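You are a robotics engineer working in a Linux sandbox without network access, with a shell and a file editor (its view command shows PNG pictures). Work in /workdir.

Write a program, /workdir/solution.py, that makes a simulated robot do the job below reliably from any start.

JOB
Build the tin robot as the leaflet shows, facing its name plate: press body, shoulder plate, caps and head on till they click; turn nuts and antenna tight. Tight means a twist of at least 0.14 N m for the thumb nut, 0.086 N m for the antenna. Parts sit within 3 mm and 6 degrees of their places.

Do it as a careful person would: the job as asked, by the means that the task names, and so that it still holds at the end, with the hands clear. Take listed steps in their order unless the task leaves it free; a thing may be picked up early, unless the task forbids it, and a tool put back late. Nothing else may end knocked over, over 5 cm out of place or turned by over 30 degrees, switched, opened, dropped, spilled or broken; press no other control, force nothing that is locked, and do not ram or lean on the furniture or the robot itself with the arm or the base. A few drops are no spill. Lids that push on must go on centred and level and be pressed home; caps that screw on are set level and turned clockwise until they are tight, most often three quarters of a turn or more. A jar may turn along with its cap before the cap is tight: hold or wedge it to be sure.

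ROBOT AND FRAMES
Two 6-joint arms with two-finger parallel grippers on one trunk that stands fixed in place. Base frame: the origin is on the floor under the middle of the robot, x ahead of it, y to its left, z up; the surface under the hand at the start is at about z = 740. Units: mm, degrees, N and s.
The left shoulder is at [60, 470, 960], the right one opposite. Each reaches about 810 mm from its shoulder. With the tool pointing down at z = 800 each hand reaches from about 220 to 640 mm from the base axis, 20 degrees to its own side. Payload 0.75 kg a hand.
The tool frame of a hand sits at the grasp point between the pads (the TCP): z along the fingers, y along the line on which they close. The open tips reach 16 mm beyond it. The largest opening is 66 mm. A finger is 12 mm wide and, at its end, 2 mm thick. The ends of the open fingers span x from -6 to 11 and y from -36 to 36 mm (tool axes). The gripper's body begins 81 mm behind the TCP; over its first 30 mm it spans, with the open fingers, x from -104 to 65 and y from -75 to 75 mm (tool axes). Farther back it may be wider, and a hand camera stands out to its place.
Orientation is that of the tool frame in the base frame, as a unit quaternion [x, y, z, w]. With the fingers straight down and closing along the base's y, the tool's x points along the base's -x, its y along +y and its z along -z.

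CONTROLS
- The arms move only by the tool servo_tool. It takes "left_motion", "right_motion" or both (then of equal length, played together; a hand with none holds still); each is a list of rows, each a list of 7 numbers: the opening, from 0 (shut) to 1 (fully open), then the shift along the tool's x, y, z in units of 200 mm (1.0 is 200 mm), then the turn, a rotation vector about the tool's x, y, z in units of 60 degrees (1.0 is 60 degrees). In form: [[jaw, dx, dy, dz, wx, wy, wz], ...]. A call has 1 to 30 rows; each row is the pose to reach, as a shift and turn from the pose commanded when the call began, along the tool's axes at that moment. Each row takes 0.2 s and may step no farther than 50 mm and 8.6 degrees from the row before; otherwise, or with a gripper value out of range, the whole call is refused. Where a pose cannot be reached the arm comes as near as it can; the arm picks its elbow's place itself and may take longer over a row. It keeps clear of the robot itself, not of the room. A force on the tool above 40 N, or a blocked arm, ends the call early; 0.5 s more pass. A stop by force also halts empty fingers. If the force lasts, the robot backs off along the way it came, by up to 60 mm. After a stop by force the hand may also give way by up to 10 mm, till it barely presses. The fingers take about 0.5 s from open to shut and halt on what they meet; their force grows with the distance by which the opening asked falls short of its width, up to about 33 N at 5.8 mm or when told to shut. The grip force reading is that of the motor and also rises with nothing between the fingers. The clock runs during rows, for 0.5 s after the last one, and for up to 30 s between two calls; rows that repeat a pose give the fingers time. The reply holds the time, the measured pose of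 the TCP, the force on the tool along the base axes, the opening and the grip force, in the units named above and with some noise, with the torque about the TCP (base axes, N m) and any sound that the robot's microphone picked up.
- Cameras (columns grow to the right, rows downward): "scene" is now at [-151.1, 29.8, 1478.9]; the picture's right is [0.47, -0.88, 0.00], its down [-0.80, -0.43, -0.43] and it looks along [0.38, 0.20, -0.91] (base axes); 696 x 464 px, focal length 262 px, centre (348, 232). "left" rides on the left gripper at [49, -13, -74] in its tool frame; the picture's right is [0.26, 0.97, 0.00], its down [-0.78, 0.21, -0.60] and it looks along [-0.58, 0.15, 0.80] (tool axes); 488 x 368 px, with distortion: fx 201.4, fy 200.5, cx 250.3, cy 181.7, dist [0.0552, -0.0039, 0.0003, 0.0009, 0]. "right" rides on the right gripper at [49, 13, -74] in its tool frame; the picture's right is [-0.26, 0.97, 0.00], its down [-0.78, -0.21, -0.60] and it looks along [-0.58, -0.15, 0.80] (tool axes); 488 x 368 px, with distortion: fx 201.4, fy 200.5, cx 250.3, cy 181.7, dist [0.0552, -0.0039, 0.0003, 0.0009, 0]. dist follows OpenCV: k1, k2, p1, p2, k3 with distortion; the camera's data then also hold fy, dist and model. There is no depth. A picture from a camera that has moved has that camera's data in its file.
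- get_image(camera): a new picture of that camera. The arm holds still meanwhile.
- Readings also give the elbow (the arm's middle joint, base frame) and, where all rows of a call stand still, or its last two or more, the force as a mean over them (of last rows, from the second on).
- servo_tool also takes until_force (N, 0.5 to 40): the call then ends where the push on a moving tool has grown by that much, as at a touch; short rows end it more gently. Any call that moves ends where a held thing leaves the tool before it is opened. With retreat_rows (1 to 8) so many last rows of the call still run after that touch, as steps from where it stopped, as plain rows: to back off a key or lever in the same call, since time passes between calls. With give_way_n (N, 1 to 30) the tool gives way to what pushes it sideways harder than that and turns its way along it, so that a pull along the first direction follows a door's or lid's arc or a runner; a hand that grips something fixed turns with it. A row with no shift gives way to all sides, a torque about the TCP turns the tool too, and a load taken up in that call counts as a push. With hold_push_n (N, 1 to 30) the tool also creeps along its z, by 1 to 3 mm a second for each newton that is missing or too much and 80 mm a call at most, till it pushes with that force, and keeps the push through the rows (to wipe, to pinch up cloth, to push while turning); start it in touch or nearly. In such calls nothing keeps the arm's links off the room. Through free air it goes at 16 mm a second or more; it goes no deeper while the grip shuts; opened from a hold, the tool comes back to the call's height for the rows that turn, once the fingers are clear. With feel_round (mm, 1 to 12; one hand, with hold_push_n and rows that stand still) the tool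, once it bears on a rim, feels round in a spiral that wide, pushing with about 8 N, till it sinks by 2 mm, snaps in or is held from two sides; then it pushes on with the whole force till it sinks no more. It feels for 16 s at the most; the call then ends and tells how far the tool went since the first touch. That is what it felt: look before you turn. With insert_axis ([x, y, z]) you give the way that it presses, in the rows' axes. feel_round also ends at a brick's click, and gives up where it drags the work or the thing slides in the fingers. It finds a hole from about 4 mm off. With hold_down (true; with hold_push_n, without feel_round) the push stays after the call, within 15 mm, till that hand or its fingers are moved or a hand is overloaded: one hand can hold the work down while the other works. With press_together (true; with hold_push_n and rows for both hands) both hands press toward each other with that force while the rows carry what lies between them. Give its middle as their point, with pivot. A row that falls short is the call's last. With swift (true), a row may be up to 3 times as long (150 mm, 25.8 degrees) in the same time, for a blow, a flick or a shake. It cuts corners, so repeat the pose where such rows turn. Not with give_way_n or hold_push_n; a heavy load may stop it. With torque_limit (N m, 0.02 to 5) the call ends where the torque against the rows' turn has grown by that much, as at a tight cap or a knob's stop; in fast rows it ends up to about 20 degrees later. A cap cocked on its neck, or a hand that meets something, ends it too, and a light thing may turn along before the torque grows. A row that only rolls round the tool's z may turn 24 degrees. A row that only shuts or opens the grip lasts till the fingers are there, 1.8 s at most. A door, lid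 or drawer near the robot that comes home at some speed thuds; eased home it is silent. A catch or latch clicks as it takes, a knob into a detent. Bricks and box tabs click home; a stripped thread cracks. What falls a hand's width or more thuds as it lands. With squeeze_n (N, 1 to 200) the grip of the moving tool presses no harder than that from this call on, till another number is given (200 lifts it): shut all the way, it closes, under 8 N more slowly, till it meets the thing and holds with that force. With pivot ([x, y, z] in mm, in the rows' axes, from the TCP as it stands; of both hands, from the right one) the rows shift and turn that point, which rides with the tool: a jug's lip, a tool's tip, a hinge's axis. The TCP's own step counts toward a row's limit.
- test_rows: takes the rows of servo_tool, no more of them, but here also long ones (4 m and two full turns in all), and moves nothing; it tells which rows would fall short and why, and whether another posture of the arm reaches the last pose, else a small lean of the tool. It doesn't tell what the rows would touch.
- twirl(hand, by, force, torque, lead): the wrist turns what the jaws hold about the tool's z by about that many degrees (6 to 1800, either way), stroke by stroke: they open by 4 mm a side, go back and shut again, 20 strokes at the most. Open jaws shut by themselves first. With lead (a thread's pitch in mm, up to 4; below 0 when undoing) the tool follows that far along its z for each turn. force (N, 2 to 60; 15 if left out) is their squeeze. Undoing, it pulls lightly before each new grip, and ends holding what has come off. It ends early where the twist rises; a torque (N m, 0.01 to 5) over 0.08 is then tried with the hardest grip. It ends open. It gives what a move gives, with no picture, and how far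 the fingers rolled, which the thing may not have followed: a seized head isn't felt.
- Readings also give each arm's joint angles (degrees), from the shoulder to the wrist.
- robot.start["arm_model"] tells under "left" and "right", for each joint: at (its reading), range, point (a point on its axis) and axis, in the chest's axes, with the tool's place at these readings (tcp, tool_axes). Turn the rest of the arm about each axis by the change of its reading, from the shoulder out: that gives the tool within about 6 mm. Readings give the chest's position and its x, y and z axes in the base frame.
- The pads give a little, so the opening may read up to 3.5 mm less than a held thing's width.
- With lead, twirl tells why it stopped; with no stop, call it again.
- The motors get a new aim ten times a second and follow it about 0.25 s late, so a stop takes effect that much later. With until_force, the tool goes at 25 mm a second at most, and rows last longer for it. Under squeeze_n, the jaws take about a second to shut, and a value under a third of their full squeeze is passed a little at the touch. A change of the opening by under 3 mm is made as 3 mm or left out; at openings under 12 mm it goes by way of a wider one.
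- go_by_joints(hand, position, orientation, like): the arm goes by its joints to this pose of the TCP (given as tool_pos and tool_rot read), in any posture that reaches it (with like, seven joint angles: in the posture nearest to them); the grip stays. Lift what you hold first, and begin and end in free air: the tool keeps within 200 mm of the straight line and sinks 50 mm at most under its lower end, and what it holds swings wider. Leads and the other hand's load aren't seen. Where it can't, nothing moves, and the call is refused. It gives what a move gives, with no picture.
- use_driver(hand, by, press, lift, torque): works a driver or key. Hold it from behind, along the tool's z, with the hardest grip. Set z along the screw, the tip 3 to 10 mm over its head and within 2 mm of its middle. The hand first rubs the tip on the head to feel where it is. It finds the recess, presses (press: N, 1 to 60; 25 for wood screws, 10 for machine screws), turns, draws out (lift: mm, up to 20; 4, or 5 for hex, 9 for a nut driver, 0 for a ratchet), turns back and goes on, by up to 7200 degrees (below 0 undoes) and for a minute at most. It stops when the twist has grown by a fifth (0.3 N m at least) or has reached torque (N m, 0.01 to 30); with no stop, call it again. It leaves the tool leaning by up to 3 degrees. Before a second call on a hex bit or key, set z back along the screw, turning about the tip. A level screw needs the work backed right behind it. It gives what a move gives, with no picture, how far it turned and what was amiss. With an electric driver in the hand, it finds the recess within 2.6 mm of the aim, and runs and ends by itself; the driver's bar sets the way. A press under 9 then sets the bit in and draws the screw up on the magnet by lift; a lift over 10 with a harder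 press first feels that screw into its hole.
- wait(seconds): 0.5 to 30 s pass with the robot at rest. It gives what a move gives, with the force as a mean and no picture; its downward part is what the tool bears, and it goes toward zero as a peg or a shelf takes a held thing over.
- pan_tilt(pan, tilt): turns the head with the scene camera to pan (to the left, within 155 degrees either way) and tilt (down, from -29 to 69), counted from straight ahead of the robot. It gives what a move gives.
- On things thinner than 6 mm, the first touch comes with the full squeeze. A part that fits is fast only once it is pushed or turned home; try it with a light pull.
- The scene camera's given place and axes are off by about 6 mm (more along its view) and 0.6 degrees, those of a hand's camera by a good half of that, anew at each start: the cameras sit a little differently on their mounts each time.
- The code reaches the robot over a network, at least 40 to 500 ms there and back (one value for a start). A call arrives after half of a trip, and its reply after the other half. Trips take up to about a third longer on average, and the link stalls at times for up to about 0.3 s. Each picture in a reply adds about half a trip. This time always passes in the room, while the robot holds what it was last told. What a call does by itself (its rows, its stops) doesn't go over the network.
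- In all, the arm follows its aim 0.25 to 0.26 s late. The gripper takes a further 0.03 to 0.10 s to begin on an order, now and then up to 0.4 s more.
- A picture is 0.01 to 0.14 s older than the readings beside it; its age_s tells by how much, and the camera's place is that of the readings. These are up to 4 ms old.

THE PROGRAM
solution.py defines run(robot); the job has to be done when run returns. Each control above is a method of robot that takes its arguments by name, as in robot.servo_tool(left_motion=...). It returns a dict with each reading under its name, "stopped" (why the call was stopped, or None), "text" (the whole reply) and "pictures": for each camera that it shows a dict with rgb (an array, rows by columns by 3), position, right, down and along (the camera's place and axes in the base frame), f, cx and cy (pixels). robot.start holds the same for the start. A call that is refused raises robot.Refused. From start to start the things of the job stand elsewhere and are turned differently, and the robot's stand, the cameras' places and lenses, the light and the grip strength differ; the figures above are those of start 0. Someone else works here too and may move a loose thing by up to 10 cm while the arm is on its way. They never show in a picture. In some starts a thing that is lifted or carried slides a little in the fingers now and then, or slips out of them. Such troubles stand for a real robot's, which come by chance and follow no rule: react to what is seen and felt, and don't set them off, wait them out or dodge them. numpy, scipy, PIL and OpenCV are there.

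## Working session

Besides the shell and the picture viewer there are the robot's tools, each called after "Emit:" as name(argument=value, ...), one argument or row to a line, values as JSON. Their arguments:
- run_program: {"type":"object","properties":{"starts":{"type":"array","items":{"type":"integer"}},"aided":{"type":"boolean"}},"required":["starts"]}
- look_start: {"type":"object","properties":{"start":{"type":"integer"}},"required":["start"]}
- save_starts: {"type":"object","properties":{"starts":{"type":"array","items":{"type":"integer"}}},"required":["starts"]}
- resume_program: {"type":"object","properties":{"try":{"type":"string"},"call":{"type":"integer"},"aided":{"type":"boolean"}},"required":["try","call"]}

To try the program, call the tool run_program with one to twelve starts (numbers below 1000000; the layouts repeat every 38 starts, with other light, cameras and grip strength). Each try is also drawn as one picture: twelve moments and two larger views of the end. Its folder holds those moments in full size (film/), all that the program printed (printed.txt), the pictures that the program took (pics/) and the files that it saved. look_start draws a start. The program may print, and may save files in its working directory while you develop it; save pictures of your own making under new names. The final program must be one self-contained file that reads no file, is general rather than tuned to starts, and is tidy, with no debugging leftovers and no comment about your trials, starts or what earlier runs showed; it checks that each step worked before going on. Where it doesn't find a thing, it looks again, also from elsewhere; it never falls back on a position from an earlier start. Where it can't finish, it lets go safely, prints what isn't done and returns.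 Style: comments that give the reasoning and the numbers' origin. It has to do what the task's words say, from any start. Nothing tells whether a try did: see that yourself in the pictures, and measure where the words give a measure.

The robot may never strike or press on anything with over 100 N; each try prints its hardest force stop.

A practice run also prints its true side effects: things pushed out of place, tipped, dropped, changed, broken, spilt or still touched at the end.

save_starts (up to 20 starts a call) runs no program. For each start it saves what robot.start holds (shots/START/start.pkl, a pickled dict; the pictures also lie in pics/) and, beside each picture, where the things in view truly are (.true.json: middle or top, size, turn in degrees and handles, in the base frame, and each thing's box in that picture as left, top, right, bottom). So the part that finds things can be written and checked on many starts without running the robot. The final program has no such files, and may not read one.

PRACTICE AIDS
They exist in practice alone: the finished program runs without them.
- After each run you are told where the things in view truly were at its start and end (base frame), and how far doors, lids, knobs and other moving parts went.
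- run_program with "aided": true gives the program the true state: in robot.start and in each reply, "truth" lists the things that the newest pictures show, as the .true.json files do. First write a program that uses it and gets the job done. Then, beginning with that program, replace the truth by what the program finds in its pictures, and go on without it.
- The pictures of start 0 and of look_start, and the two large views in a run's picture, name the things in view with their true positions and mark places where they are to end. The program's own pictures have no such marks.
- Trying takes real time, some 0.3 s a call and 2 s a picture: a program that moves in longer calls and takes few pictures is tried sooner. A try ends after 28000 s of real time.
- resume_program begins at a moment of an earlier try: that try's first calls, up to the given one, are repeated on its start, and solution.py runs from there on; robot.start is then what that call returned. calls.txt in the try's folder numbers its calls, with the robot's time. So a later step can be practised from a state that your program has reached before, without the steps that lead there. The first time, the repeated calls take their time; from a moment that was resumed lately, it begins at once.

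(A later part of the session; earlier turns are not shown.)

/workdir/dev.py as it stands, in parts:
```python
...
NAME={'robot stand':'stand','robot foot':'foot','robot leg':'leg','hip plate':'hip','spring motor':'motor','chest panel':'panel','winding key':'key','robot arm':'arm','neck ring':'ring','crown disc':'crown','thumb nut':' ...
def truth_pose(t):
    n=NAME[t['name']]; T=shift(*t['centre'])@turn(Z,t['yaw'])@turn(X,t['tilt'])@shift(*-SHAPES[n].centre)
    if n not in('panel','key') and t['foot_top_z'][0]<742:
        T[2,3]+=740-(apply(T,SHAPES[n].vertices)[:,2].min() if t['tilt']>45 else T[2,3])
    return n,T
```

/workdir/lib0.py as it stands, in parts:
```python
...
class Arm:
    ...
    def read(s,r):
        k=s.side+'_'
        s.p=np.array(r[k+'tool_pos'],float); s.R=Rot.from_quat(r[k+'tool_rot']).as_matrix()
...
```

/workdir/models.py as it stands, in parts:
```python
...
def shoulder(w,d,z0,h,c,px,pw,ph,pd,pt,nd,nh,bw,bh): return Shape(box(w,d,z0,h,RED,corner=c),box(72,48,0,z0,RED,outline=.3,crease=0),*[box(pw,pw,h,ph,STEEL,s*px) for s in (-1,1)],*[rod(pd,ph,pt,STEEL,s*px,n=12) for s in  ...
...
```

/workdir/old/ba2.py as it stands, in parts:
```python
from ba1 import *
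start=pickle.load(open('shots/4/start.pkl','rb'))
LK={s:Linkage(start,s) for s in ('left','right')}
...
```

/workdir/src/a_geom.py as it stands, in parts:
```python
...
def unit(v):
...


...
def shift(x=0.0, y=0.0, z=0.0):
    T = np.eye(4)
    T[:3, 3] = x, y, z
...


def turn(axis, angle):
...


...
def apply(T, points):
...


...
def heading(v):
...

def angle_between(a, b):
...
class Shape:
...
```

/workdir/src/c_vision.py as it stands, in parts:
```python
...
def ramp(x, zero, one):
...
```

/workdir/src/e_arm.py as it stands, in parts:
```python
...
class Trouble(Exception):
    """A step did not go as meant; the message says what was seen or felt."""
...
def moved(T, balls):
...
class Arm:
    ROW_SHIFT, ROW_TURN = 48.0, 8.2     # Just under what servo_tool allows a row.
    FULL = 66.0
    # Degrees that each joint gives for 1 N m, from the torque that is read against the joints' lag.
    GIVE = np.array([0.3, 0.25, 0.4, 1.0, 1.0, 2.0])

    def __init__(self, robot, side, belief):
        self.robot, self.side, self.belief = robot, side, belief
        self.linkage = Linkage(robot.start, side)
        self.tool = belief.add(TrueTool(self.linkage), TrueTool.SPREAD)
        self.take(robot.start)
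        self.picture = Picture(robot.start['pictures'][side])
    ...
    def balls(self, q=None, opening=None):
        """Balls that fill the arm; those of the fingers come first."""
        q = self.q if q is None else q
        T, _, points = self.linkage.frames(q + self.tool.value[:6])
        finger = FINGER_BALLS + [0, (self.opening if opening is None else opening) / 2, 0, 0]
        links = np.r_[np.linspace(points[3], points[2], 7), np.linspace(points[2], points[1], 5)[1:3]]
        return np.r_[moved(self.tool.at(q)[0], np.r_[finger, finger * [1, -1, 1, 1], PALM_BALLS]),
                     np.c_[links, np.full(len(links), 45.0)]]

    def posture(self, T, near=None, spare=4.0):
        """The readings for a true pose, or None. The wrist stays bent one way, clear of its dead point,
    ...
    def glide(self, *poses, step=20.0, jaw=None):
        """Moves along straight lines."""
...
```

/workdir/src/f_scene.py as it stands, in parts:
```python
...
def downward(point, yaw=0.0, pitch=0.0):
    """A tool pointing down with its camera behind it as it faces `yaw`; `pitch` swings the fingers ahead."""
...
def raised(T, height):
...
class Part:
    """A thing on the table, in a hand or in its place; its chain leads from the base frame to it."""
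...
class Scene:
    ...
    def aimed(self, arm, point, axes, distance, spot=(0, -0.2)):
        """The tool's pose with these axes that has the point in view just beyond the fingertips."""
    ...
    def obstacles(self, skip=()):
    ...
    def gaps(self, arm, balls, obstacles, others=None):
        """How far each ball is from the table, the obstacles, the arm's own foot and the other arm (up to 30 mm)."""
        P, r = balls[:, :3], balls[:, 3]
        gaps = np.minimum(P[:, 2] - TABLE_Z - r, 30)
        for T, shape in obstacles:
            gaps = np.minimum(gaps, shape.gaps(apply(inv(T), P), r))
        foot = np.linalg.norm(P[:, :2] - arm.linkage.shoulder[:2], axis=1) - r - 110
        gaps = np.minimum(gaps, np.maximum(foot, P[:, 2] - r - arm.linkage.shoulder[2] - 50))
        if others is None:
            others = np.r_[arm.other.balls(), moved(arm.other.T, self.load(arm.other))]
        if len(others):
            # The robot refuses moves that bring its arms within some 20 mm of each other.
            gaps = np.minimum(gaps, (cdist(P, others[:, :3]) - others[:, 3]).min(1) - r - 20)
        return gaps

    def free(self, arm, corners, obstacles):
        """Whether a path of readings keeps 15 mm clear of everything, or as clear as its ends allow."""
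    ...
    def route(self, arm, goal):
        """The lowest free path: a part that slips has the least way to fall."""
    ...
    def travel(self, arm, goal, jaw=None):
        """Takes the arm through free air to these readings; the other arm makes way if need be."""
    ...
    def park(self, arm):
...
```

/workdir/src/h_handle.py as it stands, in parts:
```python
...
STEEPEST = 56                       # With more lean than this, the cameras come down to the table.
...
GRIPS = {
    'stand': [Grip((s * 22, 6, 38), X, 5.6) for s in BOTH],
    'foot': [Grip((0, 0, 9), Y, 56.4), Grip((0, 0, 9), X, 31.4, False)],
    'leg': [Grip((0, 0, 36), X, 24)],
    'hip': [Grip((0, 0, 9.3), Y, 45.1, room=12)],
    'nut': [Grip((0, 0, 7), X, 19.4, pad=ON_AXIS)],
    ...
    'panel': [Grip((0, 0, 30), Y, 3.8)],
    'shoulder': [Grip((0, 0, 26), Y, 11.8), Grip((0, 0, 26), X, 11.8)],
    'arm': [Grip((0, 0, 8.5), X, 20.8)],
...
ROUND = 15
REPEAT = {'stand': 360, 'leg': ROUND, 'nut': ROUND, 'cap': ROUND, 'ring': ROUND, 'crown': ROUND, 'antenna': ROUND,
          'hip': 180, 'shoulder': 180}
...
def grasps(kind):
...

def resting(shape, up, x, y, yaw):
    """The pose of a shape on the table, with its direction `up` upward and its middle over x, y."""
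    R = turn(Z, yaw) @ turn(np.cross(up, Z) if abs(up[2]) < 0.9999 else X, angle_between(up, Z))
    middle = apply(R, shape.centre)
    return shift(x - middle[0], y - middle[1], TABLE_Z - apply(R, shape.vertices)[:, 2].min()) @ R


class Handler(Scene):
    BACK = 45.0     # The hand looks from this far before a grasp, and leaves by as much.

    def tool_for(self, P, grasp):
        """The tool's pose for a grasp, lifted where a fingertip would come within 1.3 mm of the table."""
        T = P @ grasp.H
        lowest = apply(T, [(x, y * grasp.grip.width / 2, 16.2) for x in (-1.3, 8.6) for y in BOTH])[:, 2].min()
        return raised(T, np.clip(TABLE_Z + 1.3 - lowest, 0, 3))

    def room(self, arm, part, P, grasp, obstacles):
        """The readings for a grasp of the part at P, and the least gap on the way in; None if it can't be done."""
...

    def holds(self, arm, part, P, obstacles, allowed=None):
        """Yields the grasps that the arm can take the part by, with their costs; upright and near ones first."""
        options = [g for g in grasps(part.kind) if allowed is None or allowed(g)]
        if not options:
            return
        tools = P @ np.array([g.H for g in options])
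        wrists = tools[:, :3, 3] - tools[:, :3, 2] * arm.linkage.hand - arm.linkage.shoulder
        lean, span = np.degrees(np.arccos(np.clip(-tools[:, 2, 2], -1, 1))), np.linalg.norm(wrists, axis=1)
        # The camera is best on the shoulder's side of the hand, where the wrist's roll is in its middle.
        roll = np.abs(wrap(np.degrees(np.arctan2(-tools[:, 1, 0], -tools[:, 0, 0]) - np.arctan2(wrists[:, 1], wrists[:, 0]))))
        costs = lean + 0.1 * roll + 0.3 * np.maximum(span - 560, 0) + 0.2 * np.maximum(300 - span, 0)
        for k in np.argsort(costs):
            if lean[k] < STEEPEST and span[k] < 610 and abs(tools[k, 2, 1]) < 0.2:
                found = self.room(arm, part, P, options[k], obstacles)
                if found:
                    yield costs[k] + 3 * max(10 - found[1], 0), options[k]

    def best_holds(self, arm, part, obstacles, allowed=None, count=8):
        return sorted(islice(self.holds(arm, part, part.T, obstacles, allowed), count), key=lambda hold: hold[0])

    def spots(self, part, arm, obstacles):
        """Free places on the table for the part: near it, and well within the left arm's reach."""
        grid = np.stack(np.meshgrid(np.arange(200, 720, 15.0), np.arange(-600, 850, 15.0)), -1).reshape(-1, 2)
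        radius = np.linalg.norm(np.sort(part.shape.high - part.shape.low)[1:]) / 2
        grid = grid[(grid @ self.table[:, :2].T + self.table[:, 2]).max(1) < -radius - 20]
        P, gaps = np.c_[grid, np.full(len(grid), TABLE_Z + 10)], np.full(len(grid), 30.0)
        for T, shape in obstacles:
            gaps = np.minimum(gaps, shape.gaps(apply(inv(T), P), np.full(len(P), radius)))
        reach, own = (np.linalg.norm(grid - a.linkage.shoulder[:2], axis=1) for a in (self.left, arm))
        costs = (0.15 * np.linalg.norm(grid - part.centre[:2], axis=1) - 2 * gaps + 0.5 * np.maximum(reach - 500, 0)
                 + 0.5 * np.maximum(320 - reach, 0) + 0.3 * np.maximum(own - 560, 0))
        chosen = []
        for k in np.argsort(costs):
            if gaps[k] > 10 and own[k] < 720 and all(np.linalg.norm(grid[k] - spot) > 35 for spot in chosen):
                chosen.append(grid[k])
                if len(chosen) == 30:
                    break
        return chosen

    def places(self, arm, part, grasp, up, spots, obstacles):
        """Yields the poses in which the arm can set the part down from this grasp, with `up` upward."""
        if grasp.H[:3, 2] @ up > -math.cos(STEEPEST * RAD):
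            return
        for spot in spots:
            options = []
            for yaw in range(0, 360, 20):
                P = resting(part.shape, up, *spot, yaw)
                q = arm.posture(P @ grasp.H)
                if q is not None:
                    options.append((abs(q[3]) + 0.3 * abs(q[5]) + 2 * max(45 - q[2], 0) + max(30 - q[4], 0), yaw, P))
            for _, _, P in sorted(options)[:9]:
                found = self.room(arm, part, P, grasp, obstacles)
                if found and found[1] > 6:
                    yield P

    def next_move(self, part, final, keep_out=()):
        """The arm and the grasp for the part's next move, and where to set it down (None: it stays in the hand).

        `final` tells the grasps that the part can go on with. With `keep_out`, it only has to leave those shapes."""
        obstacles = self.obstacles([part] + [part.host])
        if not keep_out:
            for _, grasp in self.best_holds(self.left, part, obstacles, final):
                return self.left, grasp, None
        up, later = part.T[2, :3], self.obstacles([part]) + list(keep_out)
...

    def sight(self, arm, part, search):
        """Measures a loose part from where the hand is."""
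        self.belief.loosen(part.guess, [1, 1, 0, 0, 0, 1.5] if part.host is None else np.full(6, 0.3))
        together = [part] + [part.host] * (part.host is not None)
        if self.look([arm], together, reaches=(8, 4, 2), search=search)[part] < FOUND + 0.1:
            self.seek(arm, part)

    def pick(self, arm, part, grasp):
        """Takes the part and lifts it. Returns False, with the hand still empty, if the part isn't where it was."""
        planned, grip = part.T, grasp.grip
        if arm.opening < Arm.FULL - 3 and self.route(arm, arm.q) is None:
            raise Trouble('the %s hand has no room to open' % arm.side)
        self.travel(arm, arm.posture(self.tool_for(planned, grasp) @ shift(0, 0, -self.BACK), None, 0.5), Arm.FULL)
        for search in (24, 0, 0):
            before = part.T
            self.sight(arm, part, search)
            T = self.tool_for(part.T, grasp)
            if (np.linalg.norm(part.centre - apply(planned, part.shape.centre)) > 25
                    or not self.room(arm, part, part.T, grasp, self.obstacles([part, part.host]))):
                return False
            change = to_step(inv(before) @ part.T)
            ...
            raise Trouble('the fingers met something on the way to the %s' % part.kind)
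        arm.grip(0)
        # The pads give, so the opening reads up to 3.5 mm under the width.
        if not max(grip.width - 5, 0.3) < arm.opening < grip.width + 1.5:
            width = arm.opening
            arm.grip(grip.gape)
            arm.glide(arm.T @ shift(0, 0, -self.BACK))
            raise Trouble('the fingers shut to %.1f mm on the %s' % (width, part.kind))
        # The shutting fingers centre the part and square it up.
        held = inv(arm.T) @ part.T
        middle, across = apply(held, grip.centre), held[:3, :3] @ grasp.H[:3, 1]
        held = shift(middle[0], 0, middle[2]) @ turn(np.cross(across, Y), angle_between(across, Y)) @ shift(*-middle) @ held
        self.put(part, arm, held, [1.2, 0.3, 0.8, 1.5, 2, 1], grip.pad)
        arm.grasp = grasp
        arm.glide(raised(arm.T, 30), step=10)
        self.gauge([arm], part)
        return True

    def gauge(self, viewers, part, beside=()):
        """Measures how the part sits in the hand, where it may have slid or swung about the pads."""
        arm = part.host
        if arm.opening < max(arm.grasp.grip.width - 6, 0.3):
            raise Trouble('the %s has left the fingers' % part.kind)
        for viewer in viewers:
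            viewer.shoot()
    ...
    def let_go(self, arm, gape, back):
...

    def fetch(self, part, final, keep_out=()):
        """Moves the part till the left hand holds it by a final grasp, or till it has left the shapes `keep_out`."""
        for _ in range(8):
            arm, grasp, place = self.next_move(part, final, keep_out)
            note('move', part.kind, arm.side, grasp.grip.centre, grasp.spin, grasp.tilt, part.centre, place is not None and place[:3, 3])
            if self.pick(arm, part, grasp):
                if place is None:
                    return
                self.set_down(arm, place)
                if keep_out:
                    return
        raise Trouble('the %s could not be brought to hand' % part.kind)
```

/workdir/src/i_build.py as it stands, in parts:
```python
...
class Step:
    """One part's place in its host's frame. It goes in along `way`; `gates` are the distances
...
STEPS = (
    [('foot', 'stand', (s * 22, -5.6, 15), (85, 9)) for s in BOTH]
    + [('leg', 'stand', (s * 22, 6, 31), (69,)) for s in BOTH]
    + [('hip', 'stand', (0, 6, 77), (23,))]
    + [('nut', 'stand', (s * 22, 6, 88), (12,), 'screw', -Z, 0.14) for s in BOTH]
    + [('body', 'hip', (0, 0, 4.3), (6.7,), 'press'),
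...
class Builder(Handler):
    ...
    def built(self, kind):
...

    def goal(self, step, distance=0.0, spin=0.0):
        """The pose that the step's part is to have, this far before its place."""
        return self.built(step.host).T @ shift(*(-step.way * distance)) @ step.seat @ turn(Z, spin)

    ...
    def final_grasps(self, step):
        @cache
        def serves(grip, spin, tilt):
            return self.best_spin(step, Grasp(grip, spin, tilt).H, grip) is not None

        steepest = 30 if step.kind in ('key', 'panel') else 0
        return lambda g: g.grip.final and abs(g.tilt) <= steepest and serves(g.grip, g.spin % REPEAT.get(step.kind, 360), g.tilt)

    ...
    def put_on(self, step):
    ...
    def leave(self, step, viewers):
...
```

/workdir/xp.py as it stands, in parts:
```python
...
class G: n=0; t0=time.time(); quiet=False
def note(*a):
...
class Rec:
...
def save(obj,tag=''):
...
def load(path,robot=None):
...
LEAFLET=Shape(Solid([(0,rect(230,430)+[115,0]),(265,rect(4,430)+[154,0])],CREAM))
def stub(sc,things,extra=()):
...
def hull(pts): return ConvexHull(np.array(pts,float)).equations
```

View /workdir/v/a.png

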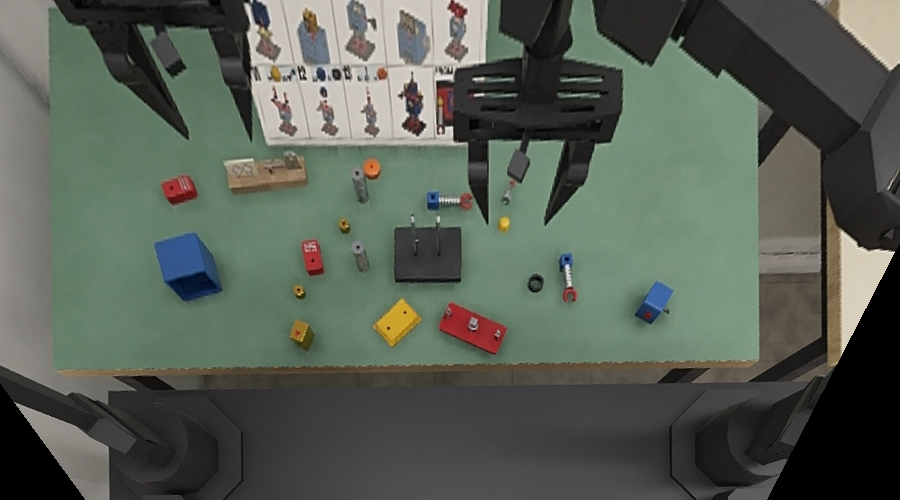

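```bash
cd /workdir && python3 - <<'EOF'
s=open('/workdir/src/i_build.py').read()
s=s.replace('''    def goal(self, step''','''    def loose(self):
        return [part for part in self.parts if part.host is None and not part.built and part.kind != 'rack']

    def corridor(self, start, end):
        """The room that the stand sweeps, turning as it may, with 10 mm to spare; and the hand's room at its end."""
        sweep = Shape(rod(186, 0, 100, BLACK))
        return [(shift(*point, TABLE_Z), sweep) for point in np.linspace(start, end, 2 + int(np.linalg.norm(end - start) / 40))]

    def within(self, part, shapes):
        balls = moved(part.T, part.shape.balls)
        return any(shape.gaps(apply(inv(T), balls[:, :3]), balls[:, 3]).min() < 0 for T, shape in shapes)

    def choose_site(self):
        """Where to build. Twirling needs an upright hand, which reaches 560 mm at the antenna's height."""
        here = self.built('stand').T[:2, 3]
        grid = np.stack(np.meshgrid(np.arange(280, 600, 10.0), np.arange(-50, 350, 10.0)), -1).reshape(-1, 2)
        grid = np.r_[[here], grid]
        left, right = (np.linalg.norm(grid - arm.linkage.shoulder[:2], axis=1) for arm in self.arms)
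        length = np.linalg.norm(grid - here, axis=1)
        costs = (0.02 * np.maximum(left - 460, 0) + 0.01 * np.maximum(right - 700, 0) + 0.003 * length + (length > 0)
                 + 100 * ((left > 515) | (left < 340) | (right > 800)))
        costs += 100 * ((grid @ self.table[:, :2].T + self.table[:, 2]).max(1) > -90) * (length > 0)
        way = here + np.linspace(0, 1, 12)[:, None, None] * (grid - here)
        for part in self.parts:
            if part.host is None and not part.built:
                gaps = cdist(way.reshape(-1, 2), apply(part.T, part.shape.balls[:, :3])[:, :2]).min(1).reshape(12, -1)
                costs += (20 if part.kind == 'rack' else 1) * (gaps.min(0) < 100) * (length > 0)
                costs += (2 if part.kind == 'rack' else 0.3) * ramp(gaps[-1], 170, 100)
        for T, shape in self.fixtures:
            P = apply(inv(T), np.c_[grid, np.full(len(grid), TABLE_Z + 10)])
            costs += 0.2 * (30 - shape.gaps(P, np.full(len(P), 150.0)))
        return grid[np.argmin(costs)]

    def drag_stand(self, site):
        """The stand outweighs the hand's payload, so it is slid by the foot of its leading rod."""
        arm, stand = self.left, self.built('stand')
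        way = np.r_[site - stand.T[:2, 3], 0]
        ahead = max(GRIPS['stand'], key=lambda grip: stand.T[:3, :3] @ grip.centre @ way)

        def draws(grasp):
            end = shift(*way) @ stand.T
            return grasp.grip is ahead and self.room(arm, stand, end, grasp, self.obstacles([stand])) is not None

        holds = self.best_holds(arm, stand, self.obstacles([stand]), draws)
        if not holds:
            raise Trouble('the left hand can not get at the stand')
        grasp = holds[0][1]
        if self.close_on(arm, stand, grasp):
            start = arm.T
            arm.glide(shift(*way) @ start, step=10)
            self.lay(stand, shift(*((arm.T - start)[:3, 3] * [1, 1, 0])) @ stand.T, 8, 20)
            self.let_go(arm, 30, self.BACK)
            self.survey_stand()

    def survey_stand(self):
        """Views of the stand from several sides place it, and teach both arms their true poses near it."""
        stand = self.built('stand')
        for arm in self.arms:
            facing = heading(stand.centre - arm.linkage.shoulder)
            views = [(0, 10, 260), (-70, 0, 210), (70, 0, 210), (0, 0, 170)] if arm is self.left else [(0, 35, 260), (-45, 45, 230), (45, 45, 230)]
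            for yaw, pitch, distance in views:
                q = arm.posture(self.aimed(arm, stand.centre, downward(stand.centre, facing + yaw, pitch), distance))
                if q is not None and self.gaps(arm, arm.balls(q), self.obstacles(), ()).min() > 15:
                    self.travel(arm, q, Arm.FULL)
                    self.sight(arm, stand, 24)
            self.park(arm)

    def prepare_site(self):
        stand = self.built('stand')
        for _ in range(4):
            site = self.choose_site()
            note('site', site, stand.T[:2, 3])
            if np.linalg.norm(site - stand.T[:2, 3]) < 25:
                return
            corridor = self.corridor(stand.T[:2, 3], site)
            for part in self.loose():
                if self.within(part, corridor):
                    self.fetch(part, lambda grasp: grasp.grip.final and not grasp.tilt, corridor)
            self.drag_stand(site)

    def goal(self, step''')
open('/workdir/src/i_build.py','w').write(s)
s=open('/workdir/src/h_handle.py').read()
s=s.replace('''    def pick(self, arm, part, grasp):
        """Takes the part and lifts it. Returns False, with the hand still empty, if the part isn't where it was."""
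        planned, grip = part.T, grasp.grip
        if arm.opening < Arm.FULL - 3 and self.route(arm, arm.q) is None:
            raise Trouble('the %s hand has no room to open' % arm.side)
''','''    def close_on(self, arm, part, grasp):
        """Grips the part. Returns False, with the hand still empty, if the part isn't where it was."""
        planned, grip = part.T, grasp.grip
''')
s=s.replace('''        # The shutting fingers centre the part and square it up.
        held = inv(arm.T) @ part.T
''','''        return True

    def pick(self, arm, part, grasp):
        if not self.close_on(arm, part, grasp):
            return False
        # The shutting fingers centre the part and square it up.
        held, grip = inv(arm.T) @ part.T, grasp.grip
''')
open('/workdir/src/h_handle.py','w').write(s)
EOF
cat >> xp.py <<'EOF'
class Aided(Builder):
    def seek(s,arm,part):
        c=[truth_pose(t)[1] for t in s.robot.truth if NAME.get(t['name'])==part.kind]
        note('SEEK',part.kind,len(c))
        if c and part.host is None: s.lay(part,min(c,key=lambda T:np.linalg.norm(T[:3,3]-part.T[:3,3])))
        s.fit([arm],[part],(12,8,4,2),30)
def setup4(robot):
    sc=Aided(robot); R=lambda k,up,x,y,yaw:(k,resting(SHAPES[k],np.array(up,float),x,y,yaw))
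    things=json.load(open('/workdir/shots/4/pics/000_scene.true.json'))['things']
    stub(sc,things,[R('shoulder',Z,328.4,-37.9,65),R('head',Y,364+3,-385-7,-30),R('cap',Z,534,-101,0),R('cap',Z,640,-215,0),R('antenna',Y,594,-110,66),R('rack',Z,635.3,361.8,-84)])
    rack=sc.parts[-1]
    for n,T in [truth_pose(t) for t in things]:
        if n in('key','panel'): sc.put(Part(n),rack,inv(rack.T)@T,[1,.5,.5,2,1,1])
    sc.parts[0].built=True
    sc.fixtures=[(shift(712,156,740),LEAFLET)]; sc.table=hull([(270,-620),(270,790),(980,790),(980,-620)])
    sc.steps=[Step(*s) for s in STEPS]
    return sc
def nearest(sc,step):
    step.part=min((p for p in sc.parts if p.kind==step.kind and not p.built),key=lambda p:np.linalg.norm(p.centre-sc.left.linkage.shoulder))
def do(sc,k):
    step=sc.steps[k]; nearest(sc,step); sc.fetch(step.part,sc.final_grasps(step)); save(sc,'held %d %s'%(k,step.kind))
    sc.leave(step,sc.put_on(step)); save(sc,'done %d %s'%(k,step.kind))
EOF
cat > solution.py <<'EOF'
import sys; sys.path.insert(0,'/workdir')
from xp import *
def run(robot):
    robot=Rec(robot); sc=setup4(robot)
    sc.survey_stand(); save(sc,'surveyed')
    sc.prepare_site(); save(sc,'site')
    for k in range(5): do(sc,k)
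EOF
cat > t.py <<'EOF'
from xp import *
class Fake:
    start=pickle.load(open('shots/4/start.pkl','rb')); Refused=KeyError
dev.note=note=print; G.quiet=True
t=time.time(); sc=setup4(Fake); print(time.time()-t)
site=sc.choose_site(); print(site,time.time()-t); st=sc.built('stand')
cor=sc.corridor(st.T[:2,3],site)
for p in sc.loose():
    if sc.within(p,cor):
        a,g,P=sc.next_move(p,lambda g:g.grip.final and not g.tilt,cor); print(p.kind,a.side,g.spin,g.tilt,P[:3,3],time.time()-t)
sc.lay(st,shift(*(site-st.T[:2,3]))@st.T)
for step in sc.steps:
    nearest(sc,step); t=time.time()
    try: a,g,P=sc.next_move(step.part,sc.final_grasps(step)); print(step.kind,a.side,g.grip.centre,g.spin,g.tilt,step.part.centre,P is not None and P[:3,3],'%.1f'%(time.time()-t))
    except Trouble as e: print(e,time.time()-t)
    sc.put(step.part,sc.built(step.host),step.seat,np.ones(6)); step.part.built=True
EOF
python3 t.py
```

```text
0.0860891342163086
[380. 140.] 0.17444205284118652
leg left 105 -10 [455.  345.  739.5] 0.3196227550506592
hip left 0 -10 [455. 375. 740.] 0.3597540855407715
foot left [0. 0. 9.] 0 0 [472.   274.   748.45] False 0.0
no hand can get at the foot 0.1847851276397705
leg left [ 0.  0. 36.] 105 -10 [460.   176.   763.25] [455.  255.  739.5] 0.3
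no hand can get at the leg 0.5874025821685791
no hand can get at the hip 0.06136441230773926
nut left [0. 0. 7.] 15 0 [406.  301.  747.2] False 0.1
nut left [0. 0. 7.] 90 -30 [534.  212.  747.2] [425.  270.  739.6] 0.7
no hand can get at the body 0.06546401977539062
motor left [ 0.  0. 30.] 180 0 [315.  293.  757.1] False 0.0
no hand can get at the key 0.12638449668884277
no hand can get at the panel 0.14259767532348633
shoulder right [ 0.  0. 26.] 0 -20 [328.4 -37.9 757.7] [365. -75. 740.] 3.9
no hand can get at the arm 0.016649484634399414
arm right [0.  0.  8.5] 180 -10 [ 423.  -224.   747.9] [ 370.77 -200.25  740.  ] 8.4
no hand can get at the cap 0.7694518566131592
no hand can get at the cap 0.46694421768188477
ring right [0. 0. 6.] 150 -10 [ 418.  -162.   745.3] [320.  -75.  739.4] 30.2
head right [ 0.   0.  20.3] 180 40 [ 367.  -392.   760.8] [335. -45. 740.] 1.9
no hand can get at the crown 0.3549983501434326
no hand can get at the antenna 0.1720137596130371
```

```bash
cd /workdir && cat >> xp.py <<'EOF'
def why(sc,arm,part,g,P=None,obs=None):
    P=part.T if P is None else P; T=sc.tool_for(P,g); q=arm.posture(T)
    if q is None: return 'ik'
    way=[q]+[arm.posture(U,q,2.0) for U in (T@shift(0,0,-20),T@shift(0,0,-sc.BACK),raised(T,30))]
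    if any(p is None for p in way): return 'ik2'
    b=np.concatenate([arm.balls(p,g.grip.gape) for p in way[:3]])
    o=['low %.1f self %.1f'%(b[:,2].min()-740,part.shape.gaps(apply(inv(P),b[:,:3]),b[:,3]).min())]
    for p in sc.parts:
        d=p.shape.gaps(apply(inv(p.T),b[:,:3]),b[:,3]).min()
        if d<6 and p is not part: o.append('%s %.1f'%(p.kind,d))
    o.append('fix %.1f'%min(s.gaps(apply(inv(U),b[:,:3]),b[:,3]).min() for U,s in sc.fixtures)); o.append('tab %.1f'%(b[:,2]-b[:,3]-740)[b[:,3]>=5].min())
    return ' '.join(o)
def why_seat(sc,step,g):
    arm=sc.left; out=[]
    for spin in range(0,360,max(REPEAT.get(step.kind,360),90)):
        way=[arm.posture(sc.goal(step,d,spin)@g.H,None,3.) for d in (step.gates[0]+20,step.gates[0],step.gates[0]/2,0)]
        if any(q is None for q in way): out.append('ik'); continue
        b=np.concatenate([arm.balls(q,g.grip.width+6) for q in way])
        out.append(str([(p.kind,round(float(d),1)) for p in sc.parts if p is not step.part for d in [p.shape.gaps(apply(inv(p.T),b[:,:3]),b[:,3]).min()] if d<4]))
    return out
def dry(sc,verbose=True):
    fin=lambda g:g.grip.final and not g.tilt; moves=0; fails=[]; t0=time.time()
    site=sc.choose_site(); st=sc.built('stand'); cor=sc.corridor(st.T[:2,3],site)
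    if np.linalg.norm(site-st.T[:2,3])>=25:
        for p in sc.loose():
            if sc.within(p,cor):
                try: a,g,P=sc.next_move(p,fin,cor); sc.lay(p,P); moves+=1
                except Trouble as e: fails.append('clear '+p.kind)
        sc.lay(st,shift(*(site-st.T[:2,3]))@st.T)
    clear=moves
    for step in sc.steps:
        nearest(sc,step); t=time.time(); f=sc.final_grasps(step); p=step.part
        try:
            for n in range(5):
                a,g,P=sc.next_move(p,f)
                if verbose: print(step.kind,a.side,g.grip.centre,g.spin,g.tilt,p.centre,P is not None and P[:3,3],'%.1f'%(time.time()-t))
                if P is None: break
                sc.lay(p,P); moves+=1
            else: fails.append('loop '+p.kind)
        except Trouble as e:
            fails.append(p.kind)
            if verbose:
                print(e,p.centre,time.time()-t)
                for g in grasps(p.kind):
                    if (g.tilt==0 or p.T[2,2]<.5 and abs(g.tilt) in (40,50)) and g.spin%180==0: print('    ',g.grip.centre,g.spin,g.tilt,[why(sc,a,p,g) for a in sc.arms],why_seat(sc,step,g) if g.tilt==0 else '')
        sc.put(p,sc.built(step.host),step.seat,np.ones(6)); p.built=True
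    return site,clear,moves,fails,round(time.time()-t0)
EOF
cat > t.py <<'EOF'
from xp import *
class Fake:
    start=pickle.load(open('shots/4/start.pkl','rb')); Refused=KeyError
dev.note=note=print; G.quiet=True
print(dry(setup4(Fake)))
EOF
python3 t.py | cut -c1-260
```

```text
foot left [0. 0. 9.] 0 0 [472.   274.   748.45] False 0.0
no hand can get at the foot [609.   535.   748.45] 0.1920936107635498
     [0. 0. 9.] 0 0 ['low 6.0 self 4.9 fix 30.0 tab 28.7', 'ik'] ["[('stand', 0.2)]"]
     [0. 0. 9.] 180 0 ['low 6.0 self 4.9 fix 30.0 tab 28.7', 'ik'] ['[]']
     [0. 0. 9.] 0 0 ['low 6.0 self 11.1 fix 30.0 tab 28.7', 'ik'] ["[('stand', -7.0), ('foot', 2.7)]"]
     [0. 0. 9.] 180 0 ['low 6.0 self 11.1 fix 30.0 tab 28.7', 'ik'] ["[('stand', -5.9), ('foot', 2.7)]"]
leg left [ 0.  0. 36.] 105 0 [455.   345.   762.75] False 0.1
no hand can get at the leg [596.   176.   763.25] 0.6364059448242188
     [ 0.  0. 36.] 0 0 ['ik', 'ik'] ['[]', '[]', '[]', '[]']
     [ 0.  0. 36.] 180 0 ['ik', 'ik'] ['[]', '[]', '[]', '[]']
hip left [0.  0.  9.3] 0 0 [365.  390.  745.5] False 0.0
nut left [0. 0. 7.] 15 0 [406.  301.  747.2] False 0.2
nut left [0. 0. 7.] 90 -30 [534.  212.  747.2] [425.  270.  739.6] 0.8
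nut left [0. 0. 7.] 165 0 [425.  270.  746.8] False 0.8
no hand can get at the body [440. 504. 768.] 0.0738222599029541
     [ 0.  0. 62.] 0 -50 ['ik', 'ik'] 
     [ 0.  0. 62.] 0 -40 ['ik', 'ik'] 
     [ 0.  0. 62.] 0 0 ['ik', 'ik'] ['[]']
     [ 0.  0. 62.] 0 40 ['ik', 'ik'] 
     [ 0.  0. 62.] 0 50 ['ik', 'ik'] 
     [ 0.  0. 62.] 180 -50 ['ik', 'ik'] 
     [ 0.  0. 62.] 180 -40 ['ik', 'ik'] 
     [ 0.  0. 62.] 180 0 ['ik', 'ik'] ['[]']
     [ 0.  0. 62.] 180 40 ['ik', 'ik'] 
     [ 0.  0. 62.] 180 50 ['ik', 'ik'] 
     [-38.4 -11.   62. ] 0 -50 ['low 12.4 self 0.4 fix 30.0 tab 22.8', 'ik'] 
     [-38.4 -11.   62. ] 0 -40 ['ik', 'ik'] 
     [-38.4 -11.   62. ] 0 0 ['ik', 'ik'] ['[]']
     [-38.4 -11.   62. ] 0 40 ['ik', 'ik'] 
     [-38.4 -11.   62. ] 0 50 ['ik', 'ik'] 
     [-38.4 -11.   62. ] 180 -50 ['ik', 'ik'] 
     [-38.4 -11.   62. ] 180 -40 ['ik', 'ik'] 
     [-38.4 -11.   62. ] 180 0 ['ik', 'ik'] ['[]']
     [-38.4 -11.   62. ] 180 40 ['ik', 'ik'] 
     [-38.4 -11.   62. ] 180 50 ['low 11.6 self -2.4 fix 30.0 tab 26.5', 'ik'] 
     [ 38.4 -11.   62. ] 0 -50 ['low 12.4 self 0.4 fix 30.0 tab 22.8', 'ik'] 
     [ 38.4 -11.   62. ] 0 -40 ['ik', 'ik'] 
     [ 38.4 -11.   62. ] 0 0 ['ik', 'ik'] ['[]']
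     [ 38.4 -11.   62. ] 0 40 ['ik', 'ik'] 
     [ 38.4 -11.   62. ] 0 50 ['ik', 'ik'] 
     [ 38.4 -11.   62. ] 180 -50 ['ik', 'ik'] 
     [ 38.4 -11.   62. ] 180 -40 ['ik', 'ik'] 
     [ 38.4 -11.   62. ] 180 0 ['ik', 'ik'] ['[]']
     [ 38.4 -11.   62. ] 180 40 ['ik', 'ik'] 
     [ 38.4 -11.   62. ] 180 50 ['ik', 'ik'] 
motor left [ 0.  0. 30.] 180 0 [315.  293.  757.1] False 0.0
no hand can get at the key [639. 328. 763.] 0.13877153396606445
     [0. 0. 4.] 0 0 ['ik', 'ik'] ['[]']
     [0. 0. 4.] 180 0 ['ik', 'ik'] ['[]']
no hand can get at the panel [631. 401. 761.] 0.15476202964782715
     [ 0.  0. 30.] 0 0 ['low 30.4 self 11.1 fix 30.0 tab 53.1', 'ik'] ["[('body', -0.9)]"]
     [ 0.  0. 30.] 180 0 ['low 30.4 self 11.1 fix 30.0 tab 53.1', 'ik'] ["[('body', -0.9)]"]
shoulder right [ 0.  0. 26.] 0 -20 [328.4 -37.9 757.7] [365. -75. 740.] 4.1
shoulder right [ 0.  0. 26.] 0 -20 [365.  -75.  757.7] [365. -75. 740.] 9.3
shoulder right [ 0.  0. 26.] 0 -20 [365.  -75.  757.7] [365. -75. 740.] 14.5
shoulder right [ 0.  0. 26.] 0 -20 [365.  -75.  757.7] [365. -75. 740.] 19.7
shoulder right [ 0.  0. 26.] 0 -20 [365.  -75.  757.7] [365. -75. 740.] 24.8
no hand can get at the arm [579.    4.  747.9] 0.017242908477783203
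     [0.  0.  8.5] 0 0 ['ik', 'ik'] ['[]']
     [0.  0.  8.5] 180 0 ['ik', 'ik'] ['[]']
arm right [0.  0.  8.5] 180 -10 [ 423.  -224.   747.9] [ 370.77 -200.25  740.  ] 8.8
arm right [0.  0.  8.5] 0 0 [ 350.  -225.   747.9] [ 329.23 -114.75  740.  ] 14.8
arm right [0.  0.  8.5] 0 0 [350.  -90.  747.9] [ 329.23 -114.75  740.  ] 18.0
arm right [0.  0.  8.5] 0 0 [350.  -90.  747.9] [ 329.23 -114.75  740.  ] 21.2
arm right [0.  0.  8.5] 0 0 [350.  -90.  747.9] [ 329.23 -114.75  740.  ] 24.4
no hand can get at the cap [ 534.   -101.    747.84] 0.7824499607086182
     [0.  0.  6.5] 0 0 ['ik', 'ik'] ["[('arm', 3.2)]", "[('arm', 2.4)]", "[('arm', 3.2)]", "[('arm', 2.4)]"]
     [0.  0.  6.5] 180 0 ['ik', 'ik'] ["[('arm', 3.2)]", "[('arm', 2.4)]", "[('arm', 3.2)]", "[('arm', 2.4)]"]
no hand can get at the cap [ 640.   -215.    747.84] 0.4809389114379883
     [0.  0.  6.5] 0 0 ['ik', 'ik'] ["[('arm', 3.2)]", "[('arm', 2.4)]", "[('arm', 3.2)]", "[('arm', 2.4)]"]
     [0.  0.  6.5] 180 0 ['ik', 'ik'] ["[('arm', 3.2)]", "[('arm', 2.4)]", "[('arm', 3.2)]", "[('arm', 2.4)]"]
ring right [0. 0. 6.] 150 -10 [ 418.  -162.   745.3] [320.  -75.  739.4] 30.6
ring right [0. 0. 6.] 150 -10 [320.  -75.  744.7] [320.  -75.  739.4] 60.1
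ring right [0. 0. 6.] 150 -10 [320.  -75.  744.7] [320.  -75.  739.4] 89.4
ring right [0. 0. 6.] 150 -10 [320.  -75.  744.7] [320.  -75.  739.4] 118.4
ring right [0. 0. 6.] 150 -10 [320.  -75.  744.7] [320.  -75.  739.4] 146.7
head right [ 0.   0.  20.3] 180 40 [ 367.  -392.   760.8] [335. -45. 740.] 1.7
head right [ 0.   0.  20.3] 0 -20 [335.  -45.  767.4] [335. -45. 740.] 10.0
head right [ 0.   0.  20.3] 0 -20 [335.  -45.  767.4] [335. -45. 740.] 14.0
head right [ 0.   0.  20.3] 0 -20 [335.  -45.  767.4] [335. -45. 740.] 18.0
head right [ 0.   0.  20.3] 0 -20 [335.  -45.  767.4] [335. -45. 740.] 22.0
no hand can get at the crown [647. 157. 745.] 0.31853580474853516
     [0. 0. 6.] 0 0 ['ik', 'ik'] ["[('head', 1.9)]", "[('head', 1.9)]", "[('head', 1.9)]", "[('head', 1.9)]"]
     [0. 0. 6.] 180 0 ['ik', 'ik'] ["[('head', 1.9)]", "[('head', 1.9)]", "[('head', 1.9)]", "[('head', 1.9)]"]
no hand can get at the antenna [ 594.   -110.    747.95] 0.15615129470825195
     [0. 0. 7.] 0 -50 ['ik', 'ik'] 
     [0. 0. 7.] 0 -40 ['ik', 'ik'] 
     [0. 0. 7.] 0 0 ['ik', 'ik'] ["[('crown', 2.9)]", "[('crown', 2.9)]", "[('crown', 2.9)]", "[('crown', 2.9)]"]
     [0. 0. 7.] 0 40 ['ik', 'ik'] 
     [0. 0. 7.] 0 50 ['ik', 'ik'] 
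     [0. 0. 7.] 180 -50 ['ik', 'ik'] 
     [0. 0. 7.] 180 -40 ['ik', 'ik'] 
     [0. 0. 7.] 180 0 ['ik', 'ik'] ["[('crown', 2.9)]", "[('crown', 2.9)]", "[('crown', 2.9)]", "[('crown', 2.9)]"]
     [0. 0. 7.] 180 40 ['ik', 'ik'] 
     [0. 0. 7.] 180 50 ['ik', 'ik'] 
(array([380., 140.]), 2, 23, ['foot', 'leg', 'body', 'key', 'panel', 'loop shoulder', 'arm', 'loop arm', 'cap', 'cap', 'loop ring', 'loop head', 'crown', 'antenna'], 223)
```

```bash
cd /workdir && python3 - <<'EOF'
s=open('/workdir/src/f_scene.py').read()
s=s.replace("""        gaps = np.minimum(gaps, np.maximum(foot, P[:, 2] - r - arm.linkage.shoulder[2] - 50))""","""        gaps = np.minimum(gaps, np.where(r < Arm.GIRTH, np.maximum(foot, P[:, 2] - r - arm.linkage.shoulder[2] - 50), 30))""")
open('/workdir/src/f_scene.py','w').write(s)
s=open('/workdir/src/e_arm.py').read()
s=s.replace("    FULL = 66.0\n","    FULL, GIRTH = 66.0, 45.0            # The largest opening, and the radius of the arm's links.\n").replace("np.full(len(links), 45.0)","np.full(len(links), self.GIRTH)")
open('/workdir/src/e_arm.py','w').write(s)
s=open('/workdir/src/h_handle.py').read()
s=s.replace('''    def holds(self, arm, part, P, obstacles, allowed=None):
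        """Yields the grasps that the arm can take the part by, with their costs; upright and near ones first."""
        options = [g for g in grasps(part.kind) if allowed is None or allowed(g)]
''','''    def holds(self, arm, part, P, obstacles, options):
        """Yields those of the grasps that the arm can take the part by, with their costs; upright and near ones first."""
''').replace("span[k] < 610","span[k] < 605")
s=s.replace("def best_holds(self, arm, part, obstacles, allowed=None, count=8):","def best_holds(self, arm, part, obstacles, options, count=8):").replace("obstacles, allowed), count)","obstacles, options), count)")
a=s.index("    def next_move"); b=s.index("    def sight(")
s=s[:a]+'''    def next_move(self, part, finals, keep_out=()):
        """The arm and the grasp for the part's next move, and where to set it down (None: it stays in the hand).

        `finals` are the grasps that the part can go on with. With `keep_out`, it only has to leave those shapes."""
        obstacles = self.obstacles([part, part.host])
        if not keep_out:
            for _, grasp in self.best_holds(self.left, part, obstacles, finals):
                return self.left, grasp, None
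        up, later, every = part.T[2, :3], self.obstacles([part]) + list(keep_out), grasps(part.kind)
        righting = [grasp for grasp in every if grasp.H[2, 2] < -math.cos(STEEPEST * RAD)]

        def can(arms, P, options):
            return any(next(self.holds(arm, part, P, later, options), None) for arm in arms)

        def nearer(P):
            reach, was = (np.linalg.norm((T[:3, 3] - self.left.linkage.shoulder)[:2]) for T in (P, part.T))
            return up[2] < 0.9 or bool(keep_out) or reach < was - 40 or can([self.left], P, every[::7]) and not can([self.left], part.T, every)

        # In the order of how much a move gains: which grasps serve, which way is up then, and what must hold there.
        aims = [(righting, lambda grasp: Z, lambda P: can([self.left], P, finals)), (righting, lambda grasp: Z, nearer)]
        if up[2] < -0.5:
            aims.append((every, lambda grasp: unit(-grasp.H[:3, 2] * [1, 1, 0]), lambda P: True))
        if up[2] < 0.9:
            aims.append((every, lambda grasp: up, lambda P: can(self.arms, P, righting)))
        for options, upward, serves in aims:
            picks = [(cost, arm, grasp) for arm in self.arms for cost, grasp in self.best_holds(arm, part, obstacles, options)]
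            # A hand that leans reaches farther, so such grasps are tried too, after the best.
            picks += [(cost + 100, arm, grasp) for arm in self.arms for cost, grasp in
                      self.best_holds(arm, part, obstacles, [g for g in options if abs(g.tilt) >= 30], 4)]
            spots = {arm: self.spots(part, arm, later) for arm in {pick[1] for pick in picks}}
            for first, last in ((0, 4), (4, 30)):
                for _, arm, grasp in sorted(picks, key=lambda pick: pick[0]):
                    for spot in spots[arm][first:last]:
                        tries = 1 if REPEAT.get(part.kind) == ROUND and upward(grasp) is Z else 5
                        for P in islice(self.places(arm, part, grasp, upward(grasp), spot, later), tries):
                            if serves(P):
                                return arm, grasp, P
        raise Trouble('no hand can get at the %s' % part.kind)

'''+s[b:]
a=s.index("    def places"); b=s.index("    def next_move")
s=s[:a]+'''    def places(self, arm, part, grasp, up, spot, obstacles):
        """Yields the poses in which the arm can set the part down from this grasp, with `up` upward."""
        if grasp.H[:3, 2] @ up > -math.cos(STEEPEST * RAD):
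            return
        options = []
        for yaw in range(0, 360, 20):
            P = shift(*spot) @ turn(Z, yaw) @ resting(part.shape, up)
            T = P @ grasp.H
            if np.linalg.norm(T[:3, 3] - T[:3, 2] * arm.linkage.hand - arm.linkage.shoulder) < 605:
                q = arm.posture(T)
                if q is not None:
                    options.append((abs(q[3]) + 0.3 * abs(q[5]) + 2 * max(45 - q[2], 0) + max(30 - q[4], 0), yaw, P))
        for _, _, P in sorted(options)[:10]:
            found = self.room(arm, part, P, grasp, obstacles)
            if found and found[1] > 6:
                yield P

'''+s[b:]
a=s.index("def resting"); b=s.index("class Handler")
s=s[:a]+'''def resting(shape, up):
    """The pose of a shape on the table, with its direction `up` upward and its middle over the origin."""
    R = turn(np.cross(up, Z) if abs(up[2]) < 0.9999 else X, angle_between(up, Z))
    # The outlines of standing parts begin just above their bottoms, where the edges are bevelled.
    bottom = 0 if up[2] > 0.999 and shape.low[2] >= 0 else apply(R, shape.vertices)[:, 2].min()
    return shift(*-apply(R, shape.centre)[:2], TABLE_Z - bottom) @ R


'''+s[b:]
s=s.replace("def fetch(self, part, final, keep_out=()):","def fetch(self, part, finals, keep_out=()):").replace("self.next_move(part, final, keep_out)","self.next_move(part, finals, keep_out)")
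s=s.replace("+ 0.5 * np.maximum(reach - 500, 0)\n","+ np.maximum(reach - 520, 0)\n")
s=s.replace("""        grid = grid[(grid @ self.table[:, :2].T + self.table[:, 2]).max(1) < -radius - 20]""","""        grid = grid[(grid @ self.table[:, :2].T + self.table[:, 2]).max(1) < -min(radius, 35) - 20]""")
open('/workdir/src/h_handle.py','w').write(s)
s=open('/workdir/src/i_build.py').read()
s=s.replace("return lambda g: g.grip.final and abs(g.tilt) <= steepest and serves(g.grip, g.spin % REPEAT.get(step.kind, 360), g.tilt)","return [g for g in grasps(step.kind) if g.grip.final and abs(g.tilt) <= steepest\n                and serves(g.grip, g.spin % REPEAT.get(step.kind, 360), g.tilt)]")
s=s.replace("self.fetch(part, lambda grasp: grasp.grip.final and not grasp.tilt, corridor)","self.fetch(part, [g for g in grasps(part.kind) if g.grip.final and not g.tilt], corridor)")
s=s.replace('''        def draws(grasp):
            end = shift(*way) @ stand.T
            return grasp.grip is ahead and self.room(arm, stand, end, grasp, self.obstacles([stand])) is not None

        holds = self.best_holds(arm, stand, self.obstacles([stand]), draws)
        if not holds:
            raise Trouble('the left hand can not get at the stand')
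        grasp = holds[0][1]
''','''        others = self.obstacles([stand])
        holds = self.holds(arm, stand, stand.T, others, [g for g in grasps('stand') if g.grip is ahead])
        grasp = next((g for _, g in holds if self.room(arm, stand, shift(*way) @ stand.T, g, others)), None)
        if grasp is None:
            raise Trouble('the left hand can not get at the stand')
''')
s=s.replace('''0.01 * np.maximum(right - 700, 0) + 0.003 * length + (length > 0)
                 + 100 * ((left > 515) | (left < 340) | (right > 800)))''','''0.02 * np.maximum(right - 780, 0) + 0.003 * length + (length > 0)
                 + 100 * ((left > 515) | (left < 340) | (right > 860)))
        # The right hand passes its parts over at the table's front edge, midway between the arms: that has to stay free.
        front = -self.table[np.argmin(self.table[:, 0]), 2] / self.table[:, 0].min()
        costs += 0.06 * np.maximum(220 - np.linalg.norm(grid - [max(front + 60, 300), 0], axis=1), 0)''')
open('/workdir/src/i_build.py','w').write(s)
s=open('/workdir/xp.py').read()
s=s.replace("resting(SHAPES[k],np.array(up,float),x,y,yaw)","shift(x,y)@turn(Z,yaw)@resting(SHAPES[k],np.array(up,float))").replace("sc.next_move(p,fin,cor)","sc.next_move(p,[g for g in grasps(p.kind) if fin(g)],cor)")
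s=s.replace("if (g.tilt==0 or p.T[2,2]<.5 and abs(g.tilt) in (40,50)) and g.spin%180==0: print","if (g.tilt==0 or p.T[2,2]<.5 and abs(g.tilt) in (40,50)) and g.spin%180==0 and verbose>1: print")
open('/workdir/xp.py','w').write(s)
EOF
python3 t.py | cut -c1-200
```

```text
foot left [0. 0. 9.] 0 0 [472.   274.   748.45] False 0.0
foot left [0. 0. 9.] 180 0 [609.   535.   748.45] False 0.0
leg left [ 0.  0. 36.] 105 0 [455.   345.   763.25] False 0.1
leg left [ 0.  0. 36.] 135 -10 [596.   176.   763.25] [545. 285. 740.] 0.1
leg left [ 0.  0. 36.] 135 0 [545.   285.   763.25] False 0.1
hip left [0.  0.  9.3] 0 0 [365.  390.  745.5] False 0.0
nut left [0. 0. 7.] 15 0 [406.  301.  747.2] False 0.1
nut left [0. 0. 7.] 90 0 [534.  212.  747.2] False 0.1
body left [ 38.4 -11.   62. ] 0 -50 [440. 504. 768.] [440. 510. 740.] 0.0
body left [ 0.  0. 62.] 0 0 [440. 510. 776.] False 0.1
motor left [ 0.  0. 30.] 0 0 [315.  293.  757.1] False 0.0
key left [0. 0. 4.] 0 -10 [639. 328. 763.] False 0.1
panel left [ 0.  0. 30.] 0 0 [631. 401. 761.] [545.   405.05 740.  ] 4.6
panel left [ 0.  0. 30.] 0 0 [545.  405.  757.6] [485.   405.05 740.  ] 8.0
panel left [ 0.  0. 30.] 0 0 [485.  405.  757.6] [425.02 405.05 740.  ] 12.8
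panel left [ 0.  0. 30.] 0 0 [425.  405.  757.6] [365.03 345.04 740.  ] 19.0
no hand can get at the panel [365.  345.  757.6] 24.793373346328735
shoulder left [ 0.  0. 26.] 0 0 [328.4 -37.9 757.7] False 0.0
no hand can get at the arm [579.    4.  747.9] 0.017712116241455078
arm right [0.  0.  8.5] 180 0 [ 423.  -224.   747.9] [366.82  24.39 740.  ] 0.1
arm left [0.  0.  8.5] 180 0 [335.   30.  747.9] False 0.1
cap right [0.  0.  6.5] 135 -10 [ 534.   -101.    747.84] [305.  15. 740.] 0.2
cap left [0.  0.  6.5] 15 0 [305.    15.   747.84] False 0.2
cap right [0.  0.  6.5] 120 -20 [ 640.   -215.    747.84] [305.  15. 740.] 0.1
cap left [0.  0.  6.5] 345 0 [305.    15.   747.84] False 0.2
ring right [0. 0. 6.] 150 0 [ 418.  -162.   745.3] [320.  30. 740.] 0.2
ring left [0. 0. 6.] 45 0 [320.   30.  745.3] False 0.2
head right [ 0.   0.  20.3] 0 -50 [ 367.  -392.   760.8] [335.  30. 740.] 0.1
head left [ 0.  0. 28.] 180 0 [335.   30.  767.4] False 0.1
crown left [0. 0. 6.] 165 -30 [647. 157. 745.] [515. 225. 740.] 0.2
crown left [0. 0. 6.] 270 0 [515. 225. 745.] False 0.2
no hand can get at the antenna [ 594.   -110.    747.95] 0.16582250595092773
(array([370., 190.]), 2, 14, ['panel', 'arm', 'antenna'], 27)
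```

```bash
cd /workdir && cat > t2.py <<'EOF'
from xp import *
G.quiet=True
class Fake:
    start=pickle.load(open('shots/4/start.pkl','rb')); Refused=KeyError
sc=Aided(Fake); arm=sc.left; out=[]
for s in range(38):
    th={}
    for c in ('scene','left','right'):
        for t in json.load(open('shots/%d/pics/000_%s.true.json'%(s,c)))['things']: th[t['name']]=t
    if 'winding key' not in th: print(s,'no key'); continue
    P=truth_pose(th['winding key'])[1]; best=None
    for skew in (0,5,10,15,20,25):
      for sg in (1,-1):
        for g in sorted(grasps('key'),key=lambda g:abs(g.tilt)):
            if abs(g.tilt)>30: break
            T=P@shift(0,0,4)@turn(X,sg*skew)@shift(0,0,-4)@g.H
            if best is None and all(arm.posture(U,None,2) is not None for U in (T,raised(T,30),T@shift(0,0,-45))): best=(skew,g.tilt)
    out.append((round(np.linalg.norm(P[:2,3]-[60,470])),round(heading(P[:2,3]-[60,470])),int(th['winding key']['yaw']),best,s))
for o in sorted(out,key=lambda o:o[0])[-16:]: print(o)
EOF
python3 t2.py
```

```text
(578, -23, -82, (0, 0), 36)
(579, -36, -88, (0, 0), 15)
(582, -23, -85, (0, 0), 31)
(583, -30, -97, (0, 0), 10)
(585, -23, -90, (0, 0), 26)
(588, -25, -94, (0, 0), 19)
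(602, -22, -81, (0, -10), 12)
(603, -17, -94, (0, -10), 21)
(604, -16, -84, (0, -10), 4)
(605, -24, -85, (0, -10), 34)
(606, -26, -91, (0, -10), 18)
(608, -19, -97, (5, 0), 7)
(612, -22, -71, (0, -10), 3)
(619, -29, -87, (0, -20), 30)
(637, -20, -81, (0, 30), 1)
(640, -29, -82, (0, -30), 2)
```

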